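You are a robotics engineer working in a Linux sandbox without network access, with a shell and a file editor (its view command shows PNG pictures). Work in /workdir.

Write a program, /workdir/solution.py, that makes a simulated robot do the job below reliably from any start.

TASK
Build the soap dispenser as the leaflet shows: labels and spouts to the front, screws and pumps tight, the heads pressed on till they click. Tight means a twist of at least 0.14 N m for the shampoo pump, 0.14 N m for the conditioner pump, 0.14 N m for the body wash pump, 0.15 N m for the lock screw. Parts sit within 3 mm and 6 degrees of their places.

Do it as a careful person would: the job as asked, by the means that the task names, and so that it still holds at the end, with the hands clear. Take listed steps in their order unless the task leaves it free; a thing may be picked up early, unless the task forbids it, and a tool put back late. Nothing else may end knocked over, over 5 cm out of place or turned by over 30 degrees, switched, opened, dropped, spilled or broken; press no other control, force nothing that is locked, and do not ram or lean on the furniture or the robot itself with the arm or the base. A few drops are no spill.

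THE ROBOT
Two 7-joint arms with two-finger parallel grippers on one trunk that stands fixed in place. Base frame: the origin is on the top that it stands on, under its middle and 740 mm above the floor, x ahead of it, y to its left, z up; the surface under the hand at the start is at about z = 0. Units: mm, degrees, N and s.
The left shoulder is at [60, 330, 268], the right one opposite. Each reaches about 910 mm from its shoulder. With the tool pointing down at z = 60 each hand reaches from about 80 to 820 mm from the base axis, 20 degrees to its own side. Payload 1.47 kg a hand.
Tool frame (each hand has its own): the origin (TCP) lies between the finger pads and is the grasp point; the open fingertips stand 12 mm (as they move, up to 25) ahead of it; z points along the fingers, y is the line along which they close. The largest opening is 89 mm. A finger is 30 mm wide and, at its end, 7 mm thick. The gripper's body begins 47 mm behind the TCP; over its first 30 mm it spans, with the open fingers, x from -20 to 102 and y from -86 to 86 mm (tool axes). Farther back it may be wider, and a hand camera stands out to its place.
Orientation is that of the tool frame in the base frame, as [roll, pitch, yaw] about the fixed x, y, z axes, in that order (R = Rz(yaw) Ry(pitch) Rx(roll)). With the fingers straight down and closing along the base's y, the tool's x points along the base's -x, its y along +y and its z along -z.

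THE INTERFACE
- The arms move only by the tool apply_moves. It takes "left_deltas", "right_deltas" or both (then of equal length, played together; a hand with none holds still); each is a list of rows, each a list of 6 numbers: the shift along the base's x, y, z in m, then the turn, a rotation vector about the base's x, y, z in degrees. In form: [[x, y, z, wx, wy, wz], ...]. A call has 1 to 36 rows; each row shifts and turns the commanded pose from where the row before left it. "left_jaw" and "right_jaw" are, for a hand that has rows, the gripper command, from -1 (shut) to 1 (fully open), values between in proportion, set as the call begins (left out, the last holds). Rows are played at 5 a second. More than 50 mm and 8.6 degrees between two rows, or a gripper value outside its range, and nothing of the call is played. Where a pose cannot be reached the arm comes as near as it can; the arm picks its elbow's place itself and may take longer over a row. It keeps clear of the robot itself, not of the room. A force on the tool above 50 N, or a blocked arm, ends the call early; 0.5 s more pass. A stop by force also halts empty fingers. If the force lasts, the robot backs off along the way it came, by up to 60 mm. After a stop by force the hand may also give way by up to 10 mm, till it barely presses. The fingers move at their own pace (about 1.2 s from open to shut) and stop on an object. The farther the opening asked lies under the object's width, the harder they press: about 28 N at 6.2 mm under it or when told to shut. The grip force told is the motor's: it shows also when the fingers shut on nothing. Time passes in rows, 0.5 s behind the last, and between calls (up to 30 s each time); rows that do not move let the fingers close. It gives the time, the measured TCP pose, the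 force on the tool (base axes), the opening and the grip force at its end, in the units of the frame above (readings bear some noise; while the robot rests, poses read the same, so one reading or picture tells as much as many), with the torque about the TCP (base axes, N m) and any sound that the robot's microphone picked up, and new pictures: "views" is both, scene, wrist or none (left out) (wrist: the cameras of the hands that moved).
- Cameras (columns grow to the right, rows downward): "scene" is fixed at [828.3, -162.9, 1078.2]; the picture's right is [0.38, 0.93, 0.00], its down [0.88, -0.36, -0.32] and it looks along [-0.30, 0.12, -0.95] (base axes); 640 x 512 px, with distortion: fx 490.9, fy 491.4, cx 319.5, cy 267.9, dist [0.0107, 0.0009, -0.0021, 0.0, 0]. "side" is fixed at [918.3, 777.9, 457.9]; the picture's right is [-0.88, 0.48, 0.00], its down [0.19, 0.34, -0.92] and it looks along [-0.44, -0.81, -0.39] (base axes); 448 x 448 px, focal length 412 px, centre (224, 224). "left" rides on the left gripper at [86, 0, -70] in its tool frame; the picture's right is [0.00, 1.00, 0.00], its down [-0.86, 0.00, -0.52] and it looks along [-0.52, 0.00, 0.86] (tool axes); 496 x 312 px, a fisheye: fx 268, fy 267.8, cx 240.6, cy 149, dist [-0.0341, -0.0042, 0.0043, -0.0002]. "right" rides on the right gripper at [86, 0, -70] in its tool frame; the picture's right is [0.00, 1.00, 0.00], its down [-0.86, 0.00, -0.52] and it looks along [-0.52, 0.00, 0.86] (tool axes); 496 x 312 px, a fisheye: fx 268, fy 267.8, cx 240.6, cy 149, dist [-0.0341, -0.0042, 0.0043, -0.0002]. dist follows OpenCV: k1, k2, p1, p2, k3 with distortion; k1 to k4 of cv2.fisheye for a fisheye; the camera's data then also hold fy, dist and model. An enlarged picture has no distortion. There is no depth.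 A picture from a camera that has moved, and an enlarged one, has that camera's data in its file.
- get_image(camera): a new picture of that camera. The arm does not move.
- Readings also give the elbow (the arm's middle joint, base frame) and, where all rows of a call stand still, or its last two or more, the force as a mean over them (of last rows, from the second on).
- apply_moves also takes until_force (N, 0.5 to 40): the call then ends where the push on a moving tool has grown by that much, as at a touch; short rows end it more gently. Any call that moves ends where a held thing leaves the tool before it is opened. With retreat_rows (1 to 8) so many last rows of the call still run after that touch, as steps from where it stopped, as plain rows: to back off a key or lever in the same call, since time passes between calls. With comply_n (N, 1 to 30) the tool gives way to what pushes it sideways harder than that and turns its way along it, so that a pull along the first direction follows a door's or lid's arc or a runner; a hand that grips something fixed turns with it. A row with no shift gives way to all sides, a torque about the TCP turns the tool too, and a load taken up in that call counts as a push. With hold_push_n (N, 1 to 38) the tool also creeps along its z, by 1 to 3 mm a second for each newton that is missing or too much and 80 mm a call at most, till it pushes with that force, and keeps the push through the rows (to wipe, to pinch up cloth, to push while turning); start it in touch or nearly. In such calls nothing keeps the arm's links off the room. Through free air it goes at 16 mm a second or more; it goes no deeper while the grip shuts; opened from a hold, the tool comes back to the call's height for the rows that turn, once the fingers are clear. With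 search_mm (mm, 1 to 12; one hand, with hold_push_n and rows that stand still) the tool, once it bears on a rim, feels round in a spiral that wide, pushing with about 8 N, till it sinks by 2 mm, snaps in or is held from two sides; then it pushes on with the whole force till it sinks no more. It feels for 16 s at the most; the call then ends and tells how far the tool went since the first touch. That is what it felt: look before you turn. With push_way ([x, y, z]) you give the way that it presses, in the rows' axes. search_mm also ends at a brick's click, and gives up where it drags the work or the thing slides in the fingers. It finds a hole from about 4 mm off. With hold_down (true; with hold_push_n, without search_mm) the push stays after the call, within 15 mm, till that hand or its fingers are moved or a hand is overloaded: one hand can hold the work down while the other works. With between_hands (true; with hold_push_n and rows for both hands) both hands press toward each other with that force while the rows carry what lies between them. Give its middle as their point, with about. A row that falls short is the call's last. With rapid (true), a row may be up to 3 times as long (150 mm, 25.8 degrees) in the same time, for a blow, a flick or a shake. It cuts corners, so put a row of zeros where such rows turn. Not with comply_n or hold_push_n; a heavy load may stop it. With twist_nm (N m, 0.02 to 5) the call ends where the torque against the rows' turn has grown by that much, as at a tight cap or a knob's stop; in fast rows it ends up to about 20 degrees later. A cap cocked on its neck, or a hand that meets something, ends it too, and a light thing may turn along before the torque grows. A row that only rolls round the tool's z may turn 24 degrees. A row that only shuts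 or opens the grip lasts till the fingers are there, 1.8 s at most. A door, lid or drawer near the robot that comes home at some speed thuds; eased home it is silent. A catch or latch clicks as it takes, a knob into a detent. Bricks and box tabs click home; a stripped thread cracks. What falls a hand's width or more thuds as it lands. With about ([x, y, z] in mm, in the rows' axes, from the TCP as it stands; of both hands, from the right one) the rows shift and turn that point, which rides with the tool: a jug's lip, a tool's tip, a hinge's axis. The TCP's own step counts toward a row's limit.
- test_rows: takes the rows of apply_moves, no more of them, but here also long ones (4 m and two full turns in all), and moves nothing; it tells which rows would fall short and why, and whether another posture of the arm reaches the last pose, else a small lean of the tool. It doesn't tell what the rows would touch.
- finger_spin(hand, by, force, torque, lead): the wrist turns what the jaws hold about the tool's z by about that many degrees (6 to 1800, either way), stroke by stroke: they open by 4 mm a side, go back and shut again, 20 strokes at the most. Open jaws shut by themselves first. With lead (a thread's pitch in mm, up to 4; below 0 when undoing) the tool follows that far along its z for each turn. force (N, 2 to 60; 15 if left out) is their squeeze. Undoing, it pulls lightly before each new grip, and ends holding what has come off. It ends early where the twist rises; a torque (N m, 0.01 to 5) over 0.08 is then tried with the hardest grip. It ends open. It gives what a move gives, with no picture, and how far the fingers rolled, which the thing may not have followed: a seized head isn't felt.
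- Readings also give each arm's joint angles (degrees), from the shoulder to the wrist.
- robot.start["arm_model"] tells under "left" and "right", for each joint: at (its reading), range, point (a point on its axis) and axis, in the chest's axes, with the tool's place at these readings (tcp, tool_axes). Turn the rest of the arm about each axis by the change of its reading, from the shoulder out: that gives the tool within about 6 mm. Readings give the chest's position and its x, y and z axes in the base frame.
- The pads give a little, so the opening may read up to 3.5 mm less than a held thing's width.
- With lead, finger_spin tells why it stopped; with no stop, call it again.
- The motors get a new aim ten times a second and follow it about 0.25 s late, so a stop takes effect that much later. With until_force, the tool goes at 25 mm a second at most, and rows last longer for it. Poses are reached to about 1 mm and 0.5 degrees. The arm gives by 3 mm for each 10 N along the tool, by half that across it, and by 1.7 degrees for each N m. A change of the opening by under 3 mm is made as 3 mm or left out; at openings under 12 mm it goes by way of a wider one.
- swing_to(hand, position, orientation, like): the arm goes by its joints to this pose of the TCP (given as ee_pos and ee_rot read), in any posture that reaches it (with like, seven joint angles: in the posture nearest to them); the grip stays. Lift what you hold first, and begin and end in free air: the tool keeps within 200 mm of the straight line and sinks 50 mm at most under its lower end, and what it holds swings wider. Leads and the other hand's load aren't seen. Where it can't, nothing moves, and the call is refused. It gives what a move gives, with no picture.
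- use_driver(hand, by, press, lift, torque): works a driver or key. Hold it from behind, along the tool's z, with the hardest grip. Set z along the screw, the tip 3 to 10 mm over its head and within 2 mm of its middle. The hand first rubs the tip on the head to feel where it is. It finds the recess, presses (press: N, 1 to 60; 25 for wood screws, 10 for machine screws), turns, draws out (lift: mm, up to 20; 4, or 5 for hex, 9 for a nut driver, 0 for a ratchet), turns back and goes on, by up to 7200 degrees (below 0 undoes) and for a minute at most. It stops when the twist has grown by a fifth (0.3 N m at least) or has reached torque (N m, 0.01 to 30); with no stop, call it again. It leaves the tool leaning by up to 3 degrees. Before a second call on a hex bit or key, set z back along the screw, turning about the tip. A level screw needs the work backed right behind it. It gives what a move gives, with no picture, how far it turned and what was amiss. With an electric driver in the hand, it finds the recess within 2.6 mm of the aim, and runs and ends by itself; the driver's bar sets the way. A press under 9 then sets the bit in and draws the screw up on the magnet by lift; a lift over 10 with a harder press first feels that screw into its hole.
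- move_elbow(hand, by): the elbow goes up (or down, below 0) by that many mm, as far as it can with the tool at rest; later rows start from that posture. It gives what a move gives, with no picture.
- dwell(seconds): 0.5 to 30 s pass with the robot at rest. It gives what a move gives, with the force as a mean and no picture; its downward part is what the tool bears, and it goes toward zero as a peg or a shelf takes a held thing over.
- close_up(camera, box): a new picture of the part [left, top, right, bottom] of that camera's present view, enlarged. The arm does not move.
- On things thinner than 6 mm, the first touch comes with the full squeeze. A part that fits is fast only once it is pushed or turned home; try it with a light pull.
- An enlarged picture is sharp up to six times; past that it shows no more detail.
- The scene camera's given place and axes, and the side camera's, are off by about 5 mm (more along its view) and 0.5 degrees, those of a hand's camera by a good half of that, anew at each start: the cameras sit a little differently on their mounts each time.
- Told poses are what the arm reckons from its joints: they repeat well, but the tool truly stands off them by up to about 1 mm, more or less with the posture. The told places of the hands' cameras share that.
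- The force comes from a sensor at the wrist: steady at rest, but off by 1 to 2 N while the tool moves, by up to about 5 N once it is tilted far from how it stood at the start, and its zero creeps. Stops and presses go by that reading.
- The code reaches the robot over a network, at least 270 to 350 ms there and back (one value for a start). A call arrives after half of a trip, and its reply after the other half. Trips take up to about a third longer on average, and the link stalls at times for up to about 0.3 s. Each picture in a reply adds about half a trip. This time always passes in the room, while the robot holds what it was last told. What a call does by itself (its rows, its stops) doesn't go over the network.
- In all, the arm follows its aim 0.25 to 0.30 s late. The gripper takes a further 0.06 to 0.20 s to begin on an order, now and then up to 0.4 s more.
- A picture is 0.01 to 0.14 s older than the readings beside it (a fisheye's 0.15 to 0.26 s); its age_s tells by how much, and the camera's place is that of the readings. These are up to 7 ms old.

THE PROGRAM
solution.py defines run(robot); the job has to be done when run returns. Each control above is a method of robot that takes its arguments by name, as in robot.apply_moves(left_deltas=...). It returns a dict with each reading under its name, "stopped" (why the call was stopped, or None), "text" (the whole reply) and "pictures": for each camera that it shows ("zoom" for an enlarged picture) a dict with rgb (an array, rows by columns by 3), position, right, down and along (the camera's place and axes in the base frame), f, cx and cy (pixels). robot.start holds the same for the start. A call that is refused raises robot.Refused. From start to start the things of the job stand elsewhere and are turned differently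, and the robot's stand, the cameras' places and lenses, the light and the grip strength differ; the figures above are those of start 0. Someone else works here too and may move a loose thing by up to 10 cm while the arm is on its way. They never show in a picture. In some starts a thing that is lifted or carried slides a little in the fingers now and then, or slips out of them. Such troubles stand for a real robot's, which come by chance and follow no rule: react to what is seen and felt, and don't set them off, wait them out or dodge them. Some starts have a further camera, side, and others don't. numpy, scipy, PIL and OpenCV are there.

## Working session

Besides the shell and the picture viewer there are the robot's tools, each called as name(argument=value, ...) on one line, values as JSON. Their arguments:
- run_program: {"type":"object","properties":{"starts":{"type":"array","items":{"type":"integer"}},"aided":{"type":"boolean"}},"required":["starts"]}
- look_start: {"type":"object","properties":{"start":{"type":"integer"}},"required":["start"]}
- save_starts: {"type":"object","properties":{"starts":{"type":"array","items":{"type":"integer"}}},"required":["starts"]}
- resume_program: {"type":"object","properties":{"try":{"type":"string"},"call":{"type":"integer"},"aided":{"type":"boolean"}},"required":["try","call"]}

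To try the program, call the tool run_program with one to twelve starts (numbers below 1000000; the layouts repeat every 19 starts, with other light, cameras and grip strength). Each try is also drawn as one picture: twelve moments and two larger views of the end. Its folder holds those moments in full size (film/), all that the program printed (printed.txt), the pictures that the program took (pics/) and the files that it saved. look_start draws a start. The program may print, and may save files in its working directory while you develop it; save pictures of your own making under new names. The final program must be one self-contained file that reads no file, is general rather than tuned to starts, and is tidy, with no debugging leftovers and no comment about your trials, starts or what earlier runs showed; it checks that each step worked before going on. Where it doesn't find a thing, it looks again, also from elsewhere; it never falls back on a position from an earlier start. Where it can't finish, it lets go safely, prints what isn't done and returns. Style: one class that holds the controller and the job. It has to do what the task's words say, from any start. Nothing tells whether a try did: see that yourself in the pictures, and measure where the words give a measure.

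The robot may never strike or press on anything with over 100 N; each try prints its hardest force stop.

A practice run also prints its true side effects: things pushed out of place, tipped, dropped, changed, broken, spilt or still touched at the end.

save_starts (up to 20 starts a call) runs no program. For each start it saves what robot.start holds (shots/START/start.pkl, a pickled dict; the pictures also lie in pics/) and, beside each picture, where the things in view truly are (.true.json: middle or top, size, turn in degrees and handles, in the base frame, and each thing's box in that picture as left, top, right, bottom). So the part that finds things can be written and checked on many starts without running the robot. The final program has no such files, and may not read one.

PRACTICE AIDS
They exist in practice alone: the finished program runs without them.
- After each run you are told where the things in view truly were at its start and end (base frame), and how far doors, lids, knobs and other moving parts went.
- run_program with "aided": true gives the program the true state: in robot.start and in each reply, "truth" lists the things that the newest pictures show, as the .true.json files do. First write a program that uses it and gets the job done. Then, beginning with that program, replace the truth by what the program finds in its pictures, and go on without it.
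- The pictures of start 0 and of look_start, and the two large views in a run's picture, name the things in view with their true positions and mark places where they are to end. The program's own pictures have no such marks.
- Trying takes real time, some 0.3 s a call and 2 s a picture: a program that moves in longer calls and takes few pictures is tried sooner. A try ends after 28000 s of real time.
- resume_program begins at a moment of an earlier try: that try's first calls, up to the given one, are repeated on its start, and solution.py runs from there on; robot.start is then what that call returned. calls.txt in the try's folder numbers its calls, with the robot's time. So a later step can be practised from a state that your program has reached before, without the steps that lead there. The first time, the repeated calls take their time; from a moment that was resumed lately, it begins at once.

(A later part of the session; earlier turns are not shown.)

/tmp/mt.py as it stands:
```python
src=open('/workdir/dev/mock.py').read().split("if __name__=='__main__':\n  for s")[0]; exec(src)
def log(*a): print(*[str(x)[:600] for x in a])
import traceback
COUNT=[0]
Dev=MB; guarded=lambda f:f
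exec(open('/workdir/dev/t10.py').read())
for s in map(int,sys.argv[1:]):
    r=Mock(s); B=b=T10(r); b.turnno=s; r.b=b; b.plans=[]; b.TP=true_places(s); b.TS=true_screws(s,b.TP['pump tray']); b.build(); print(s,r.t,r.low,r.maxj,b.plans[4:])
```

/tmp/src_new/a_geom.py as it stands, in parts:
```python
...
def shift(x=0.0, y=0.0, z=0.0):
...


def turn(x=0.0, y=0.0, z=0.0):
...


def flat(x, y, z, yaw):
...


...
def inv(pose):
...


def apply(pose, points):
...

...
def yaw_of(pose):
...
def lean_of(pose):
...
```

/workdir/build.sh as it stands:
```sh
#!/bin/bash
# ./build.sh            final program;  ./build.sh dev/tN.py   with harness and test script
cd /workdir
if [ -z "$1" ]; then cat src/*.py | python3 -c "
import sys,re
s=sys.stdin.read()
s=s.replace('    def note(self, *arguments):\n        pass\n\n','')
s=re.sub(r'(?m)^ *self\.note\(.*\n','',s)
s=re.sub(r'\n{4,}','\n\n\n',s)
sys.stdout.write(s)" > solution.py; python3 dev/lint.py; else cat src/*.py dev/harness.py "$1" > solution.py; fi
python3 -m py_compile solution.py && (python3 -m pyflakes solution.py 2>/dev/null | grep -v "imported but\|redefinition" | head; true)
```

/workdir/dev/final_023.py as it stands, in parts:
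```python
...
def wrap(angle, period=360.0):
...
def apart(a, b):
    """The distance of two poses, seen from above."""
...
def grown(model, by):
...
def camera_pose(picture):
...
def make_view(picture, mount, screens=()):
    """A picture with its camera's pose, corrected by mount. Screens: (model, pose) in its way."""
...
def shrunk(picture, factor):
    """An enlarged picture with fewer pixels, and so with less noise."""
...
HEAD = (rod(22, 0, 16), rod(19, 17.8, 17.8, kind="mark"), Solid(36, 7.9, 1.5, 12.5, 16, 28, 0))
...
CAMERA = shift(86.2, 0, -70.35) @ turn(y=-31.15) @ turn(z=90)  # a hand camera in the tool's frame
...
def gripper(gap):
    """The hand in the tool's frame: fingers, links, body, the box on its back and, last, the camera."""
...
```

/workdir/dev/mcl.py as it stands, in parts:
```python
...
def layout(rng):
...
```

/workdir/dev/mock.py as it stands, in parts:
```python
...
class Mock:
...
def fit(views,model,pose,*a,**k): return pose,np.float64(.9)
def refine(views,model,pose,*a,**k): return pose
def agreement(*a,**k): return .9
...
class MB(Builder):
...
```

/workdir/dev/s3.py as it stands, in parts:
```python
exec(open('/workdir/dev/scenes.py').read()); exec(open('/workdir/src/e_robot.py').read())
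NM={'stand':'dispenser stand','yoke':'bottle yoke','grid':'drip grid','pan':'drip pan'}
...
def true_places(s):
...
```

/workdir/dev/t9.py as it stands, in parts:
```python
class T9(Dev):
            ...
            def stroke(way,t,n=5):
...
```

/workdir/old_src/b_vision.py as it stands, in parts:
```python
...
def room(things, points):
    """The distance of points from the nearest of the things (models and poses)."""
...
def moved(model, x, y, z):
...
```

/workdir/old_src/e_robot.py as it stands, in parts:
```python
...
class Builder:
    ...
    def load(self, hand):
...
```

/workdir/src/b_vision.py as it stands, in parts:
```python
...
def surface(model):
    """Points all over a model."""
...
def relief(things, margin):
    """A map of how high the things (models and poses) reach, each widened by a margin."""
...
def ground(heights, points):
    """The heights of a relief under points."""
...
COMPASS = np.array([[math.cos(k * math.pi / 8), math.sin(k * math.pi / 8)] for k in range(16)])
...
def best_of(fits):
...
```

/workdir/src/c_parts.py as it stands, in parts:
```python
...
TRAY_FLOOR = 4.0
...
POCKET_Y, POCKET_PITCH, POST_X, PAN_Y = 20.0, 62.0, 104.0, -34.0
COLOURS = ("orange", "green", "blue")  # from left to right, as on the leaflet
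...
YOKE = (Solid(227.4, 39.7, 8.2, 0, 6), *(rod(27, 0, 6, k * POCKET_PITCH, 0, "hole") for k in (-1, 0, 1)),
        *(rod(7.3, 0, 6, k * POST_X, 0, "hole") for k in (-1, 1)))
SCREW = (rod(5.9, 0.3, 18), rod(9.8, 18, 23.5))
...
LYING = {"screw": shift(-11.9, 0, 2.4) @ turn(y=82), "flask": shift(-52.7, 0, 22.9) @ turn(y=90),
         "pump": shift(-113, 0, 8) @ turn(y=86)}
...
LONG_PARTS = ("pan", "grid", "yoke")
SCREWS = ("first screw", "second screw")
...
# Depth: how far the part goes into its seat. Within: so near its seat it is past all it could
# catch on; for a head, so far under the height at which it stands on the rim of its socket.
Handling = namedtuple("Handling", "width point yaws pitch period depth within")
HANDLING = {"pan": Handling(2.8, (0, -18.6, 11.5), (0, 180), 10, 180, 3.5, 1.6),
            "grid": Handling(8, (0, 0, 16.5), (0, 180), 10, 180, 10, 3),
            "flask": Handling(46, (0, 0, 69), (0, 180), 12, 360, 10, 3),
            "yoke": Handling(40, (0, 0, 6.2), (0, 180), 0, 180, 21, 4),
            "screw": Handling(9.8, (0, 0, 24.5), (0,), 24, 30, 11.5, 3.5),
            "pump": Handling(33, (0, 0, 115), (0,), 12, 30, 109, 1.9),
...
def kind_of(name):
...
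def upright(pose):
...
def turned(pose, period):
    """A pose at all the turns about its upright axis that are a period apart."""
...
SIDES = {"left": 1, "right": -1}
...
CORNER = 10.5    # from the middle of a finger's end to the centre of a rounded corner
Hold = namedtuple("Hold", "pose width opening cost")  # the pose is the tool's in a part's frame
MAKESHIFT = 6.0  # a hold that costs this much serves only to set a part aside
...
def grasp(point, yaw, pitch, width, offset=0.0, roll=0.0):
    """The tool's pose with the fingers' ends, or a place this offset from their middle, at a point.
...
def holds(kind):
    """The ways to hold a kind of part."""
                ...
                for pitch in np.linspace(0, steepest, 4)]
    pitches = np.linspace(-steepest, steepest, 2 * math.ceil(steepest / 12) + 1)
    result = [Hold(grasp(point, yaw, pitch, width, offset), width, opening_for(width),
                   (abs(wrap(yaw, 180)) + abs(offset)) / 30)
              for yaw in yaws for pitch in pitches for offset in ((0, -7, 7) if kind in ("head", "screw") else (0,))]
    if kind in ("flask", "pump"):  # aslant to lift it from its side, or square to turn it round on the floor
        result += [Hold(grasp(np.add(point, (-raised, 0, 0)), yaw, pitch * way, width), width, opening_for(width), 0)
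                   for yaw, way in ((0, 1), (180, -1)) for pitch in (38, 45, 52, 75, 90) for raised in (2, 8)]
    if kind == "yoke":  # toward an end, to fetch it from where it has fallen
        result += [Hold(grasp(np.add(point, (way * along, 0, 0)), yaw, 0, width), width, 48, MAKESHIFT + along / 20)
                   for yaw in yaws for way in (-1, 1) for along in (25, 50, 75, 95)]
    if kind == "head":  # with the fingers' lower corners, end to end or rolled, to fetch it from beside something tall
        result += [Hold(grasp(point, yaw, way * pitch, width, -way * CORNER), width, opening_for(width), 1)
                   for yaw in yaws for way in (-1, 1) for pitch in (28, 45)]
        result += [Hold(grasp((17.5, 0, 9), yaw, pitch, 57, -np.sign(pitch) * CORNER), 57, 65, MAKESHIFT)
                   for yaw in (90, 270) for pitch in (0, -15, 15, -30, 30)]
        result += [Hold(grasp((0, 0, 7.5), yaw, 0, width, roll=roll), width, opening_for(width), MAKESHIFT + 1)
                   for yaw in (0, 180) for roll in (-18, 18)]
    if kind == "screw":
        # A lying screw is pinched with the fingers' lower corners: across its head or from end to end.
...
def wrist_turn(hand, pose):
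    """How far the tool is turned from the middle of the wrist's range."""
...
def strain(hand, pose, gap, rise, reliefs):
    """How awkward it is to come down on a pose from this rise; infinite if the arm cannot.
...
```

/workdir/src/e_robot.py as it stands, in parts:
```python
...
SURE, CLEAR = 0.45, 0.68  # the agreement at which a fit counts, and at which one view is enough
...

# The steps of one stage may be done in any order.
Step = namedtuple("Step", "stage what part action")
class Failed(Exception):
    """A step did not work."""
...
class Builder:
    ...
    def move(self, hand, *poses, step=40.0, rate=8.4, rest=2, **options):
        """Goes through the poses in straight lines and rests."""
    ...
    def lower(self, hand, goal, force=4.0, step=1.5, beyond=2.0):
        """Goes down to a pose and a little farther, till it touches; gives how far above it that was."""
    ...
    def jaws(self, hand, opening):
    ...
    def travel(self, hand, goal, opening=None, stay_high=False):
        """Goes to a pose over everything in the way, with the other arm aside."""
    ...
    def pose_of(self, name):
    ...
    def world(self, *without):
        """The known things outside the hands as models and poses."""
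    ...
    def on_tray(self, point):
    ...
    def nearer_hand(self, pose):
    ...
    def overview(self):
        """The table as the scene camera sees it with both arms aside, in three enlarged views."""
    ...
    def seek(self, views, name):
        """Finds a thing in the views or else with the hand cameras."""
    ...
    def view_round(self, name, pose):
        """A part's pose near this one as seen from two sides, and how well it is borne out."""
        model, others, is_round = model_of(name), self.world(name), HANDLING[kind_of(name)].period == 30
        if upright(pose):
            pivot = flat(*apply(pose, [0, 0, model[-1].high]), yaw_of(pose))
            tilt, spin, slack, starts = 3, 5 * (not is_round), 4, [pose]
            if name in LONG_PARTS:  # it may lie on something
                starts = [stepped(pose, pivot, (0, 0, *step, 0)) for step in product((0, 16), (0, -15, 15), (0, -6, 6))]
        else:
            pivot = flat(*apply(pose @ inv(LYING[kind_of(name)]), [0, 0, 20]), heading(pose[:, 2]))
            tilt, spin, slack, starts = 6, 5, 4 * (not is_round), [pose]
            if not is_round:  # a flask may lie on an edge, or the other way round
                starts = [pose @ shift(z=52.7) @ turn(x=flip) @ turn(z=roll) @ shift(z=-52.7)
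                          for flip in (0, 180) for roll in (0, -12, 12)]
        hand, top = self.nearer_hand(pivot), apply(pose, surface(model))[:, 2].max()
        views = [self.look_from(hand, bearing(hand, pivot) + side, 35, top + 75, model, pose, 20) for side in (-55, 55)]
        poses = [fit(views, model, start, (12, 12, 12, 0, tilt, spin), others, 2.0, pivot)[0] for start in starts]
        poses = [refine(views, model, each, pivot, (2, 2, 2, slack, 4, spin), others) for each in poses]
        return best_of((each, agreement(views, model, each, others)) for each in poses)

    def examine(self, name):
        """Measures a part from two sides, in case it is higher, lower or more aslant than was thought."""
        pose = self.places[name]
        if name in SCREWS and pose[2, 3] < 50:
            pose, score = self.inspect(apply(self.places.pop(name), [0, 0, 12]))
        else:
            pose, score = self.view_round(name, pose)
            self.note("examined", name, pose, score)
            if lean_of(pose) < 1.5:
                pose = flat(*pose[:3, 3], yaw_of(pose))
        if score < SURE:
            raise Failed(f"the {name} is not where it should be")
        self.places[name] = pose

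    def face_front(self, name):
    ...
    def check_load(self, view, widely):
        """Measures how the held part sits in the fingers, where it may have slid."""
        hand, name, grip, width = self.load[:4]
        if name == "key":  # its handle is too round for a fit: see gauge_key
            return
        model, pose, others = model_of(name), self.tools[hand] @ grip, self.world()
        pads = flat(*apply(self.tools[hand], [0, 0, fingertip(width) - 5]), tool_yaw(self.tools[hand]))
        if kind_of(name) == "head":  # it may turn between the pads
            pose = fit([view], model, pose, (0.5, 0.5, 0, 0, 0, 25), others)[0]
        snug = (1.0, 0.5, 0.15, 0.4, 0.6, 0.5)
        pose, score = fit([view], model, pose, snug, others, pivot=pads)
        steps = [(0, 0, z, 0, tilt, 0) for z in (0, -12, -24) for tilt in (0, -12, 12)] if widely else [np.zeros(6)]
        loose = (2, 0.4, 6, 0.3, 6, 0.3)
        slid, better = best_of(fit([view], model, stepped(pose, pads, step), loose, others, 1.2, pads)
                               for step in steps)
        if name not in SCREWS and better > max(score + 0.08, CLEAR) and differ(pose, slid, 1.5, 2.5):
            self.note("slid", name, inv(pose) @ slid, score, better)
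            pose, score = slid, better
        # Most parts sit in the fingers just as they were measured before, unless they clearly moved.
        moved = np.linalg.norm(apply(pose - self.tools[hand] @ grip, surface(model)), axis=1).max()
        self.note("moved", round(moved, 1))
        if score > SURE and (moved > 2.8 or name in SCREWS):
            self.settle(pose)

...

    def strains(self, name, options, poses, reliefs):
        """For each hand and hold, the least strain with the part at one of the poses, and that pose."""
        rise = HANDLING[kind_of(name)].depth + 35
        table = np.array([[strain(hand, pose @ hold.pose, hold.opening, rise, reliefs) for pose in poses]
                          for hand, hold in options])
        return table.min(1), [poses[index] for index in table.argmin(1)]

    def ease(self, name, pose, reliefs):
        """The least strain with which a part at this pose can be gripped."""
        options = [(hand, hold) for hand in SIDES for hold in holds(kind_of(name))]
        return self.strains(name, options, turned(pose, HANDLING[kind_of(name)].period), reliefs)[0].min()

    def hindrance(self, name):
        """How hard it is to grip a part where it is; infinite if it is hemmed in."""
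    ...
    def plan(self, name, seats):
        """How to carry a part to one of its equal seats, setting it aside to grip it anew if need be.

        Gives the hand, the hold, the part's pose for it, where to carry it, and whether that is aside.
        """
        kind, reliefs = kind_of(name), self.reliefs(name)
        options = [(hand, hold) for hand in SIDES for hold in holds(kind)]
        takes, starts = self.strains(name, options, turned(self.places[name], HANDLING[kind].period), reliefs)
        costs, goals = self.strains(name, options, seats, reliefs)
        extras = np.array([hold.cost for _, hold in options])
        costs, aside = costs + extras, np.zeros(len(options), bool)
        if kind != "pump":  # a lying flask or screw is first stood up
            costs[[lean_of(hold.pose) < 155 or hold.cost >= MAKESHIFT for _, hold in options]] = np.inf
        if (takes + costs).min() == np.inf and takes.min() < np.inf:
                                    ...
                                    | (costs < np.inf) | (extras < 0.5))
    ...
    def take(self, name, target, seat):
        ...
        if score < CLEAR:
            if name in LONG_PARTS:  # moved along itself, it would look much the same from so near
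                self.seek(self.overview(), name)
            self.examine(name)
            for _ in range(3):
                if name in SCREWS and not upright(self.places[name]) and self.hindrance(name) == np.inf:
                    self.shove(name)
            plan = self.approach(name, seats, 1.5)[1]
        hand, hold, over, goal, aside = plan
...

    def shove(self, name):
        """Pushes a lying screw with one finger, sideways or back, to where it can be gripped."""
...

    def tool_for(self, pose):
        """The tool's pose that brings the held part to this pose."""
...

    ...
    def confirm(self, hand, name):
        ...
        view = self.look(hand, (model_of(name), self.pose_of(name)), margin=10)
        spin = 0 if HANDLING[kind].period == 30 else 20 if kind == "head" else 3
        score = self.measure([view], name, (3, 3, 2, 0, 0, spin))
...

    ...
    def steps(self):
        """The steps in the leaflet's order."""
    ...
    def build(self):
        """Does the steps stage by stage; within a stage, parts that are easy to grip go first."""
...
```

```bash
cd /workdir && cp -r src dev/src_023 && python3 - <<'EOF'
def sub(p,*pairs):
    s=open(p).read()
    for a,b in pairs:
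        assert s.count(a)==1,(p,a,s.count(a))
        s=s.replace(a,b)
    open(p,'w').write(s)
sub('src/c_parts.py',
('''# catch on; for a head, so far under the height at which it stands on the rim of its socket.
Handling = namedtuple("Handling", "width point yaws pitch period depth within")
''','''# catch on; for a head, so far under the height at which it stands on the rim of its socket.
# Glide: the last stretch, which it may go by itself where the fingers have no room.
Handling = namedtuple("Handling", "width point yaws pitch period depth within glide", defaults=(0,))
'''),
('''Handling(40, (0, 0, 6.2), (0, 180), 0, 180, 21, 4),''','''Handling(40, (0, 0, -3.3), (0, 180), 0, 180, 21, 13, 9),'''),
('''    if kind == "yoke":  # toward an end, to fetch it from where it has fallen
        result += [Hold(grasp(np.add(point, (way * along, 0, 0)), yaw, 0, width), width, 48, MAKESHIFT + along / 20)
                   for yaw in yaws for way in (-1, 1) for along in (25, 50, 75, 95)]
''','''    if kind == "yoke":  # less deep or toward an end, to fetch it from where it has fallen
        result += [Hold(grasp((0, 0, z), yaw, 0, width), width, 48, z / 2) for yaw in yaws for z in (2, 6.2)]
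        result += [Hold(grasp((way * along, 0, 6.2), yaw, 0, width), width, 48, MAKESHIFT + along / 20)
                   for yaw in yaws for way in (-1, 1) for along in (25, 50, 75)]
'''))
s=open('src/e_robot.py').read()
old_shove=s[s.index('    def shove(self, name):'):s.index('    def tool_for(self, pose):')]
sub('src/e_robot.py',
('''# The steps of one stage''','''# A stroke of the tool with this opening that moves a hemmed-in part; it should then lie at the pose.
Stroke = namedtuple("Stroke", "cost hand opening start end pose")

# The steps of one stage'''),
('''        poses = [fit(views, model, start, (12, 12, 12, 0, tilt, spin), others, 2.0, pivot)[0] for start in starts]
        poses = [refine(views, model, each, pivot, (2, 2, 2, slack, 4, spin), others) for each in poses]
        return best_of((each, agreement(views, model, each, others)) for each in poses)
''','''        fits = []
        for start in starts:
            near = fit(views, model, start, (12, 12, 12, 0, tilt, spin), others, 2.0, pivot)[0]
            near = refine(views, model, near, pivot, (2, 2, 2, slack, 4, spin), others)
            fits.append((near, agreement(views, model, near, others)))
            if upright(pose) and fits[-1][1] > CLEAR + 0.1:
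                break
        return best_of(fits)
'''),
('''                pose = flat(*pose[:3, 3], yaw_of(pose))
        if score < SURE:
            raise Failed(f"the {name} is not where it should be")
        self.places[name] = pose
''','''                pose = flat(*pose[:2, 3], max(pose[2, 3], TRAY_FLOOR * self.on_tray(pose[:3, 3])), yaw_of(pose))
        if score < SURE:
            raise Failed(f"the {name} is not where it should be")
        self.places[name] = pose

    def find_again(self, name):
        """Measures a part that may have moved."""
        if name in LONG_PARTS:  # moved along itself, it would look much the same from near by
            self.seek(self.overview(), name)
        self.examine(name)
'''),
('''        if kind_of(name) == "head":  # it may turn between the pads
''','''        if kind_of(name) == "head" and not widely:  # it may turn between the pads, which only a close view shows
'''),
('''    def ease(self, name, pose, reliefs):
        """The least strain with which a part at this pose can be gripped."""
        options = [(hand, hold) for hand in SIDES for hold in holds(kind_of(name))]
''','''    def ease(self, name, pose, reliefs, dearest=np.inf):
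        """The least strain with which a part at this pose can be gripped."""
        options = [(hand, hold) for hand in SIDES for hold in holds(kind_of(name)) if hold.cost < dearest]
'''),
('''    def strains(self, name, options, poses, reliefs):
        """For each hand and hold, the least strain with the part at one of the poses, and that pose."""
        rise = HANDLING[kind_of(name)].depth + 35
        table = np.array([[strain(hand, pose @ hold.pose, hold.opening, rise, reliefs) for pose in poses]
                          for hand, hold in options])
''','''    def strains(self, name, options, poses, reliefs, above=0):
        """For each hand and hold, the least strain with the part at or above one of the poses, and that pose."""
        rise, lift = HANDLING[kind_of(name)].depth + 35 - above, shift(z=above)
        table = np.array([[strain(hand, lift @ pose @ hold.pose, hold.opening, rise, reliefs) for pose in poses]
                          for hand, hold in options])
'''),
('''        costs, goals = self.strains(name, options, seats, reliefs)
''','''        costs, goals = self.strains(name, options, seats, reliefs, HANDLING[kind].glide)
'''),
('''            if name in LONG_PARTS:  # moved along itself, it would look much the same from so near
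                self.seek(self.overview(), name)
            self.examine(name)
            for _ in range(3):
                if name in SCREWS and not upright(self.places[name]) and self.hindrance(name) == np.inf:
                    self.shove(name)
''','''            self.find_again(name)
            for _ in range(3):
                if (name == "yoke" or name in SCREWS and not upright(self.places[name])
                        ) and self.hindrance(name) == np.inf:
                    self.shove(name)
'''),
(old_shove,'''    def pushes(self, name):
        """The strokes that push a lying screw with one finger, sideways or back."""
        reliefs, pose, hand = self.reliefs(name), self.places[name], self.nearer_hand(self.places["pump tray"])
        for spin, distance, aside in product(range(0, 181, 15), (15, 30, 45), (0, -1, 1, -2, 2)):
            frame = flat(*(pose @ inv(LYING["screw"]))[:3, 3], yaw_of(self.places["pump tray"]) + spin)
            if ground(reliefs[0], apply(frame, [[x, 0, 0] for x in range(distance + 5)])).max() > frame[2, 3] + 1:
                continue
            rear = apply(inv(frame) @ pose, surface(SCREW))[:, 0].min() - 5
            ways = []
            for gap, side, way, pitch, roll in product((14, 28), (-1, 1), (-1, 1), (0, 15, 30), (0, 15)):
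                finger = turn(x=-roll * side) @ grasp((0, -side * (gap + 7) / 2, 0), 90 - 90 * way, -way * pitch,
                                                      gap, way * CORNER)
                start, end = (frame @ shift(rear + x, aside, 8.4) @ finger for x in (-3, distance))
                ways.append((sum(strain(hand, tool, gap, 30, reliefs) for tool in (start, end)), gap, start, end))
            cost, *way = min(ways, key=lambda each: each[0])
            pushed = shift(*distance * frame[:3, 0]) @ pose
            if cost < np.inf:
                cost += min(self.ease(name, pushed, reliefs), 20) - distance / 30 + abs(aside) / 4
                yield Stroke(cost, hand, *way, pushed)

    def pulls(self, name):
        """The strokes that pull the yoke with a corner of the shut fingers in one of its holes."""
        reliefs, pose, hooks = self.reliefs(name), self.places[name], []
        for hand, hole, yaw, pitch in product(SIDES, (0, -1, 1), range(0, 360, 30), (-40, -28, 28, 40)):
            tool = grasp(apply(pose, [hole * POCKET_PITCH, 0, 0]) + [0, 0, 7.4], yaw, pitch, 0,
                         np.sign(pitch) * (2 - CORNER))
            hooks.append((strain(hand, tool, 0, 30, reliefs) + 5 * abs(hole), hand, tool))
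        hooks.sort(key=lambda hook: hook[0])
        points = apply(pose, surface(YOKE))
        level = np.maximum(points[:, 2], ground(reliefs[0], points)) + 1.5
        for way, distance in product(np.insert(COMPASS, 2, 0, 1), (20, 30, 40, 55, 75)):
            if any((ground(reliefs[0], points + gone * way) > level).any() for gone in range(4, distance + 4, 4)):
                continue
            floor, pull = ground(reliefs[0], points + distance * way).max(), shift(*(distance + 4) * way)
            short, pulled = (flat(*(pose[:3, 3] + gone * way)[:2], floor, yaw_of(pose))
                             for gone in (distance - 7, distance))
            ease = max(self.ease(name, each, reliefs, MAKESHIFT) for each in (short, pulled)) + floor / 2
            # Pulled the way that it leans, the fingers' corner meets the hole with its steep side.
            for cost, hand, tool in [hook for hook in hooks if hook[2][:3, 2] @ way < 0.1][:8]:
                cost += strain(hand, pull @ tool, 0, 30, reliefs) + min(ease + distance / 40, 30 - distance / 10)
                yield Stroke(cost, hand, 0, tool, pull @ tool, pulled)

    def shove(self, name):
        """Moves a hemmed-in part over the floor to where it can be gripped."""
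        strokes = [each for each in (self.pulls if name == "yoke" else self.pushes)(name) if each.cost < np.inf]
        if not strokes:
            raise Failed(f"there is no way to free the {name}")
        cost, hand, opening, start, end, pose = min(strokes, key=lambda stroke: stroke.cost)
        self.note("shove", cost, hand, opening, start, end)
        self.travel(hand, shift(z=35) @ start, opening)
        if self.lower(hand, start, 3, step=3, beyond=0) < 3:
            self.move(hand, shift(z=self.tools[hand][2, 3] - start[2, 3]) @ end, step=3, until_force=8)
        self.rise(hand, 30)
        self.places[name] = pose
        self.find_again(name)

'''),
('20 if kind == "head" else 3','45 if kind == "head" else 3'))
sub('src/e_robot.py',
('''            for _ in range(3):
                if (name == "yoke" or name in SCREWS and not upright(self.places[name])
                        ) and self.hindrance(name) == np.inf:
''','''            for _ in range(3):
                lying = name == "yoke" or name in SCREWS and not upright(self.places[name])
                if lying and self.hindrance(name) == np.inf:
'''),
('''        cost, hand, opening, start, end, pose = min(strokes, key=lambda stroke: stroke.cost)
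        self.note("shove", cost, hand, opening, start, end)
''','''        hand, opening, start, end, pose = min(strokes, key=lambda stroke: stroke.cost)[1:]
        self.note("shove", min(each.cost for each in strokes), hand, opening, start, end)
'''))
EOF
cat > dev/t14.py <<'EOF'
class T14(Dev):
    # layout: (x, y, yaw in the stand's frame, from high, with pan and grid)
    CASES={18:(8,94,1,0,0),6:(0,100,0,0,0),5:(0,0,0,0,0),0:(0,84,0,0,0),7:(-10,72,0,0,0),8:(0,-82,0,0,0),16:(0,98,12,0,0),
           10:(0,32,0,1,0),14:(0,50,10,1,0),2:(0,-8,0,1,1),9:(0,25,25,1,0),15:(30,-25,-20,1,1)}
    drop=None; case=None
    def insert(self,depth):
        if self.load.name!='yoke' or not self.drop: return super().insert(depth)
        (x,y,yaw,high,_),self.drop=self.drop,None; hand=self.load.hand
        p=self.places['stand']@flat(x,y,0,yaw)
        if self.case==5:
            t=self.places['flask tray']; p=max((t@flat(s*147,0,0,90) for s in(-1,1)),key=lambda q:q[1,3])
        p=min(turned(p,180),key=lambda q:abs(wrist_turn(hand,self.tool_for(q)))); R=self.reliefs()
        z=[175] if high else [z for z in range(20,176,10) if strain(hand,self.tool_for(shift(z=z)@p),56,10,R)<np.inf]+[175]
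        log('DROP from',z[0],xyzw(p)); self.travel(hand,self.tool_for(shift(z=z[0])@p)); self.jaws(hand,56); self.dropped(p)
        self.places['yoke'],self.load=self.home,None
        raise Failed('dropped on purpose')
    def dropped(self,p): pass
    def recover(self,needed):
        if needed!='yoke': return super().recover(needed)
        if not self.load: self.seek(self.overview(),needed)
    def trial(self):
        c=self.CASES[self.case]
        self.only('finding',*(('pan','grid') if c[4] else ()),'flask'); self.home=self.places['yoke']
        if not c[4]:
            self.only('yoke'); log('FIRST SEAT',self.truth.get('bottle yoke'))
            self.places['yoke']=self.pose_of('yoke'); del self.mounted['yoke']
        self.drop=c; self.only('yoke')
    def clear(self):
        if self.load: super().clear()
@guarded
def run(robot):
    b=T14(robot); b.cap=640; b.case=b.layout(); log('LAYOUT',b.case); b.trial(); log('END',f"t{b.state['t']:.0f}",b.truth.get('bottle yoke'))
EOF
cat > dev/mt14.py <<'EOF'
exec(open('/workdir/dev/mock.py').read().split("if __name__=='__main__':")[0])
def log(*a): print('  ',*a)
def xyzw(p): return np.array([*p[:3,3],yaw_of(p),lean_of(p)]).round()
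class Dev(MB):
    truth={}
    def only(self,*words):
        all_=list(Builder.steps(self)); self.steps=lambda:[s for s in all_ if any(w in s.what for w in words)]; self.build(); del self.steps
    def note(self,w,*a):
        if w=='shove': print('   SHOVE',round(a[0],1),a[1],xyzw(a[3]),'by',(a[4]-a[3])[:2,3].round())
        else: MB.note(self,w,*a)
    def find_again(self,name):
        if self.shoving: self.TP[name]=self.places[name]
        MB.find_again(self,name)
    shoving=False
    def shove(self,name): self.shoving=True; t=time.time(); MB.shove(self,name); self.shoving=False; print('   cpu',round(time.time()-t))
exec(open('/workdir/dev/t14.py').read().split('@guarded')[0])
class M(T14):
    def dropped(self,p):
        R=relief(self.world(),0); self.TP['yoke']=shift(z=ground(R,apply(p,surface(YOKE))).max())@p; print('   lands',xyzw(self.TP['yoke']))
    def trial(self):
        self.places.update(self.TP)
        for k,c in enumerate(COLOURS): del self.places[c+' flask']; self.mounted[c+' flask']=shift((k-1)*62,20,10)
        self.home=self.places['yoke']; self.only('yoke'); self.places['yoke']=self.pose_of('yoke'); del self.mounted['yoke']; self.drop=self.CASES[self.case]; self.only('yoke')
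for s in map(int,sys.argv[1:]):
    print('==',s); r=Mock(s); B=b=M(r); r.b=b; b.case=s; b.plans=[]; b.TP=true_places(s); b.TS=[]; b.trial(); print(b.plans,r.low,round(r.t),flush=True)
EOF
export OMP_NUM_THREADS=1; (timeout 100 python3 dev/mt14.py 18 6 5 0 10 14 > /tmp/a 2>&1 & timeout 100 python3 dev/mt14.py 7 8 16 2 9 15 > /tmp/b 2>&1; wait); cat /tmp/a /tmp/b | grep -v "is built\|on purpose\|FIRST" | cut -c1-220
```

```text
== 18
   DROP from 90 [515. -40.   0.  33.   0.]
   lands [515. -40.   0.  33.   0.]
   SHOVE 3.5 right [516. -38.  29.  60. 152.] by [-31.  31.]
   cpu 2
['yo:r0/0.2+0.0', 'yo:r0/1.7+0.0', 'yo:r0/0.0+3.1'] (np.float64(-59.2), 'the yoke', 32) 153
== 6
   DROP from 90 [443. -35.   0. -70.   0.]
   lands [443. -35.   0. -70.   0.]
   SHOVE 3.3 left [443. -37.  29. -90. 152.] by [-24. -24.]
   cpu 2
['yo:r0/0.3+0.2', 'yo:l0/1.7+0.0', 'yo:l0/0.0+3.1'] (np.float64(-60.2), 'the yoke', 33) 170
== 5
   DROP from 70 [ 492. -182.    0.   -7.    0.]
   lands [ 492. -182.   12.   -7.    0.]
['yo:r0/0.3+0.1', 'yo:l0/1.6+0.0', 'yo:r0/0.0+28.3*@[ 473. -328.]w40', 'yo:r0/0.3+0.1'] (np.float64(-10.0), 'the yoke', 14) 144
== 0
   DROP from 120 [414.  -7.   0. -78.   0.]
   lands [414.  -7.   0. -78.   0.]
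   SHOVE 4.7 left [ 413.   -9.   29. -120.  152.] by [-30. -73.]
   cpu 2
['yo:r0/0.3+0.1', 'yo:l0/1.7+0.0', 'yo:l0/0.0+3.1'] (np.float64(-55.0), 'the yoke', 34) 174
== 10
   DROP from 175 [589. -78.   0.  98.   0.]
   lands [589. -78. 136.  98.   0.]
['yo:r0/0.2+0.2', 'yo:r0/1.9+0.2', 'yo:r0/0.9+0.2'] (np.float64(-10.0), 'the yoke', 15) 115
== 14
   DROP from 175 [399.  10.   0.  39.   0.]
   lands [399.  10. 136.  39.   0.]
['yo:r0/0.3+0.0', 'yo:r0/1.7+0.0', 'yo:r0/0.0+3.1'] (np.float64(-10.0), 'the yoke', 15) 113
== 7
   DROP from 140 [542. -99.   0.  25.   0.]
   lands [542. -99.  10.  25.   0.]
   SHOVE 10.3 right [ 544. -100.   39.  -30.  152.] by [ 56. -56.]
   cpu 2
['yo:r0/0.3+0.0', 'yo:r0/1.7+0.0', 'yo:r0/0.0+3.1'] (np.float64(-91.6), 'the yoke', 32) 156
== 8
   DROP from 70 [531. 122.   0. -35.   0.]
   lands [531. 122.   0. -35.   0.]
   SHOVE 3.3 left [533. 122.  29.  -0. 152.] by [31. 13.]
   cpu 1
['yo:r0/0.3+0.2', 'yo:l0/1.8+0.0', 'yo:l0/0.0+3.1'] (np.float64(-10.0), 'the yoke', 14) 155
== 16
   DROP from 90 [631.  26.   0.  87.   0.]
   lands [631.  26.  10.  87.   0.]
   SHOVE 4.8 left [632.  27.  39.  60. 152.] by [34.  0.]
   cpu 2
['yo:r0/0.3+0.0', 'yo:r0/1.7+0.0', 'yo:l0/0.3+3.3'] (np.float64(-50.2), 'the yoke', 32) 150
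== 2
   DROP from 175 [491. -10.   0.  22.   0.]
   lands [491. -10. 136.  22.   0.]
['yo:r0/0.4+0.0', 'yo:r0/1.6+0.0', 'yo:r0/0.0+3.1'] (np.float64(-10.0), 'the yoke', 15) 113
== 9
   DROP from 175 [550.  10.   0.  -2.   0.]
   lands [550.  10. 136.  -2.   0.]
['yo:r0/0.3+0.1', 'yo:l0/1.7+0.0', 'yo:l0/0.0+0.0'] (np.float64(-10.0), 'the yoke', 16) 122
== 15
   DROP from 175 [515. -67.   0. -55.   0.]
   lands [515. -67. 136. -55.   0.]
['yo:r0/0.2+0.1', 'yo:l0/1.8+0.0', 'yo:l0/0.0+0.0'] (np.float64(-10.0), 'the yoke', 15) 120
```

```bash
cd /workdir && export OMP_NUM_THREADS=1; sed 's/^class M(T14):/import traceback\nclass M(T14):\n    def play(self,hand,*a,**k):\n        self.robot.low=(99,); g=self.gap(hand); r=MB.play(self,hand,*a,**k)\n        if self.robot.low[0]<-0.6: print(self.robot.low,[f.name for f in traceback.extract_stack()[-7:-1]],self.tools[hand][:3,3].round(1),round(180-lean_of(self.tools[hand])),g,self.gap(hand))\n        return r/' dev/mt14.py > /tmp/mt.py; python3 /tmp/mt.py 18 | cut -c1-220
```

```text
== 18
(np.float64(-10.0), 'the yoke', 15) ['mount', 'insert', 'insert', 'tip_in', 'lower', 'move'] [ 547.4 -107.   129. ] 0 40 40
The dispenser is built.
(np.float64(-8.0), 'the yoke', 22) ['attempt', 'mount', 'fetch', 'take', 'take', 'jaws'] [ 547.4 -107.   131. ] 0 50.0 40
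(np.float64(-3.0), 'the yoke', 23) ['mount', 'fetch', 'take', 'take', 'rise', 'move'] [ 547.4 -107.   151. ] 0 40 40
   DROP from 90 [515. -40.   0.  33.   0.]
   lands [515. -40.   0.  33.   0.]
the yoke: dropped on purpose
   SHOVE 3.5 right [516. -38.  29.  60. 152.] by [-31.  31.]
(np.float64(-24.2), 'the yoke', 31) ['shove', 'shove', 'travel', 'cross', 'reach', 'move'] [515.9 -38.5  63.9] 28 56.0 40
(np.float64(-59.2), 'the yoke', 32) ['take', 'shove', 'shove', 'shove', 'lower', 'move'] [515.9 -38.5  28.9] 28 40 40
(np.float64(-55.0), 'the yoke', 33) ['take', 'take', 'shove', 'shove', 'shove', 'move'] [484.8  -7.4  28.9] 28 40 40
   cpu 2
The dispenser is built.
['yo:r0/0.2+0.0', 'yo:r0/1.7+0.0', 'yo:r0/0.0+3.1'] (np.float64(60.7), 'the yoke', 53) 153
```

```bash
cd /workdir && cat > dev/headchk.py <<'EOF'
exec(open('/workdir/dev/s3.py').read().split("if __name__")[0])
import json
for s in (226,209,211,215,216,217,218,219,223,224,225):
    S=true_places(s%19)['stand']; V=[]
    for f in sorted(glob.glob(f'/workdir/runs/023_start{s}/pics/*.png'))[-20:]:
        d=json.load(open(f[:-4]+'.json')); d['rgb']=cv2.imread(f)[...,::-1]; V.append((f[-14:-4],d,camera_pose(d)@inv(CAMERA)))
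    for k,c in enumerate(COLOURS):
        seat=S@flat((k-1)*62,20,147.5,-90); mine=[v for v in V if apart(v[2],seat)<22 and 160<v[2][2,3]<240][-3:]; out=[]
        for (f,d,T),up,span in zip(mine,(45,14,0),(25,25,45)):
            if 'zoom' in f: d=shrunk(d,np.linalg.norm(seat[:3,3]+[0,0,up]-camera_pose(d)[:3,3])/d['f']/0.12)
            v=make_view(d,np.eye(4),[(grown(gripper(22 if up else 32)[:-2],1.2),T)])
            p=fit([v],HEAD[:2],shift(z=up)@seat,(5,5,2,0,0,0))[0]
            if s==226 and k==1 and up==14: p=p@turn(z=-30)
            s0=agreement([v],HEAD,p); q,sc=fit([v],HEAD,p,(.5,.5,0,0,0,span) if up else (3,3,2,0,0,span))
            out.append(f'{f} {s0:.2f}->{sc:.2f} spin {wrap(yaw_of(q)-yaw_of(seat)):+.0f}')
        print(s,c,' | '.join(out),flush=True)
EOF
OMP_NUM_THREADS=1 nohup python3 dev/headchk.py > /tmp/headchk.txt 2>&1 &
./build.sh dev/t14.py; sleep 4; cat /tmp/headchk.txt
```

```text
226 orange s/550_zoom 0.80->0.79 spin -0 | s/553_zoom 0.81->0.82 spin -0 | s/571_zoom 0.89->0.90 spin +0
226 green /597_right 0.58->0.76 spin -1 | s/600_zoom 0.53->0.85 spin -25 | s/617_zoom 0.66->0.68 spin +6
```

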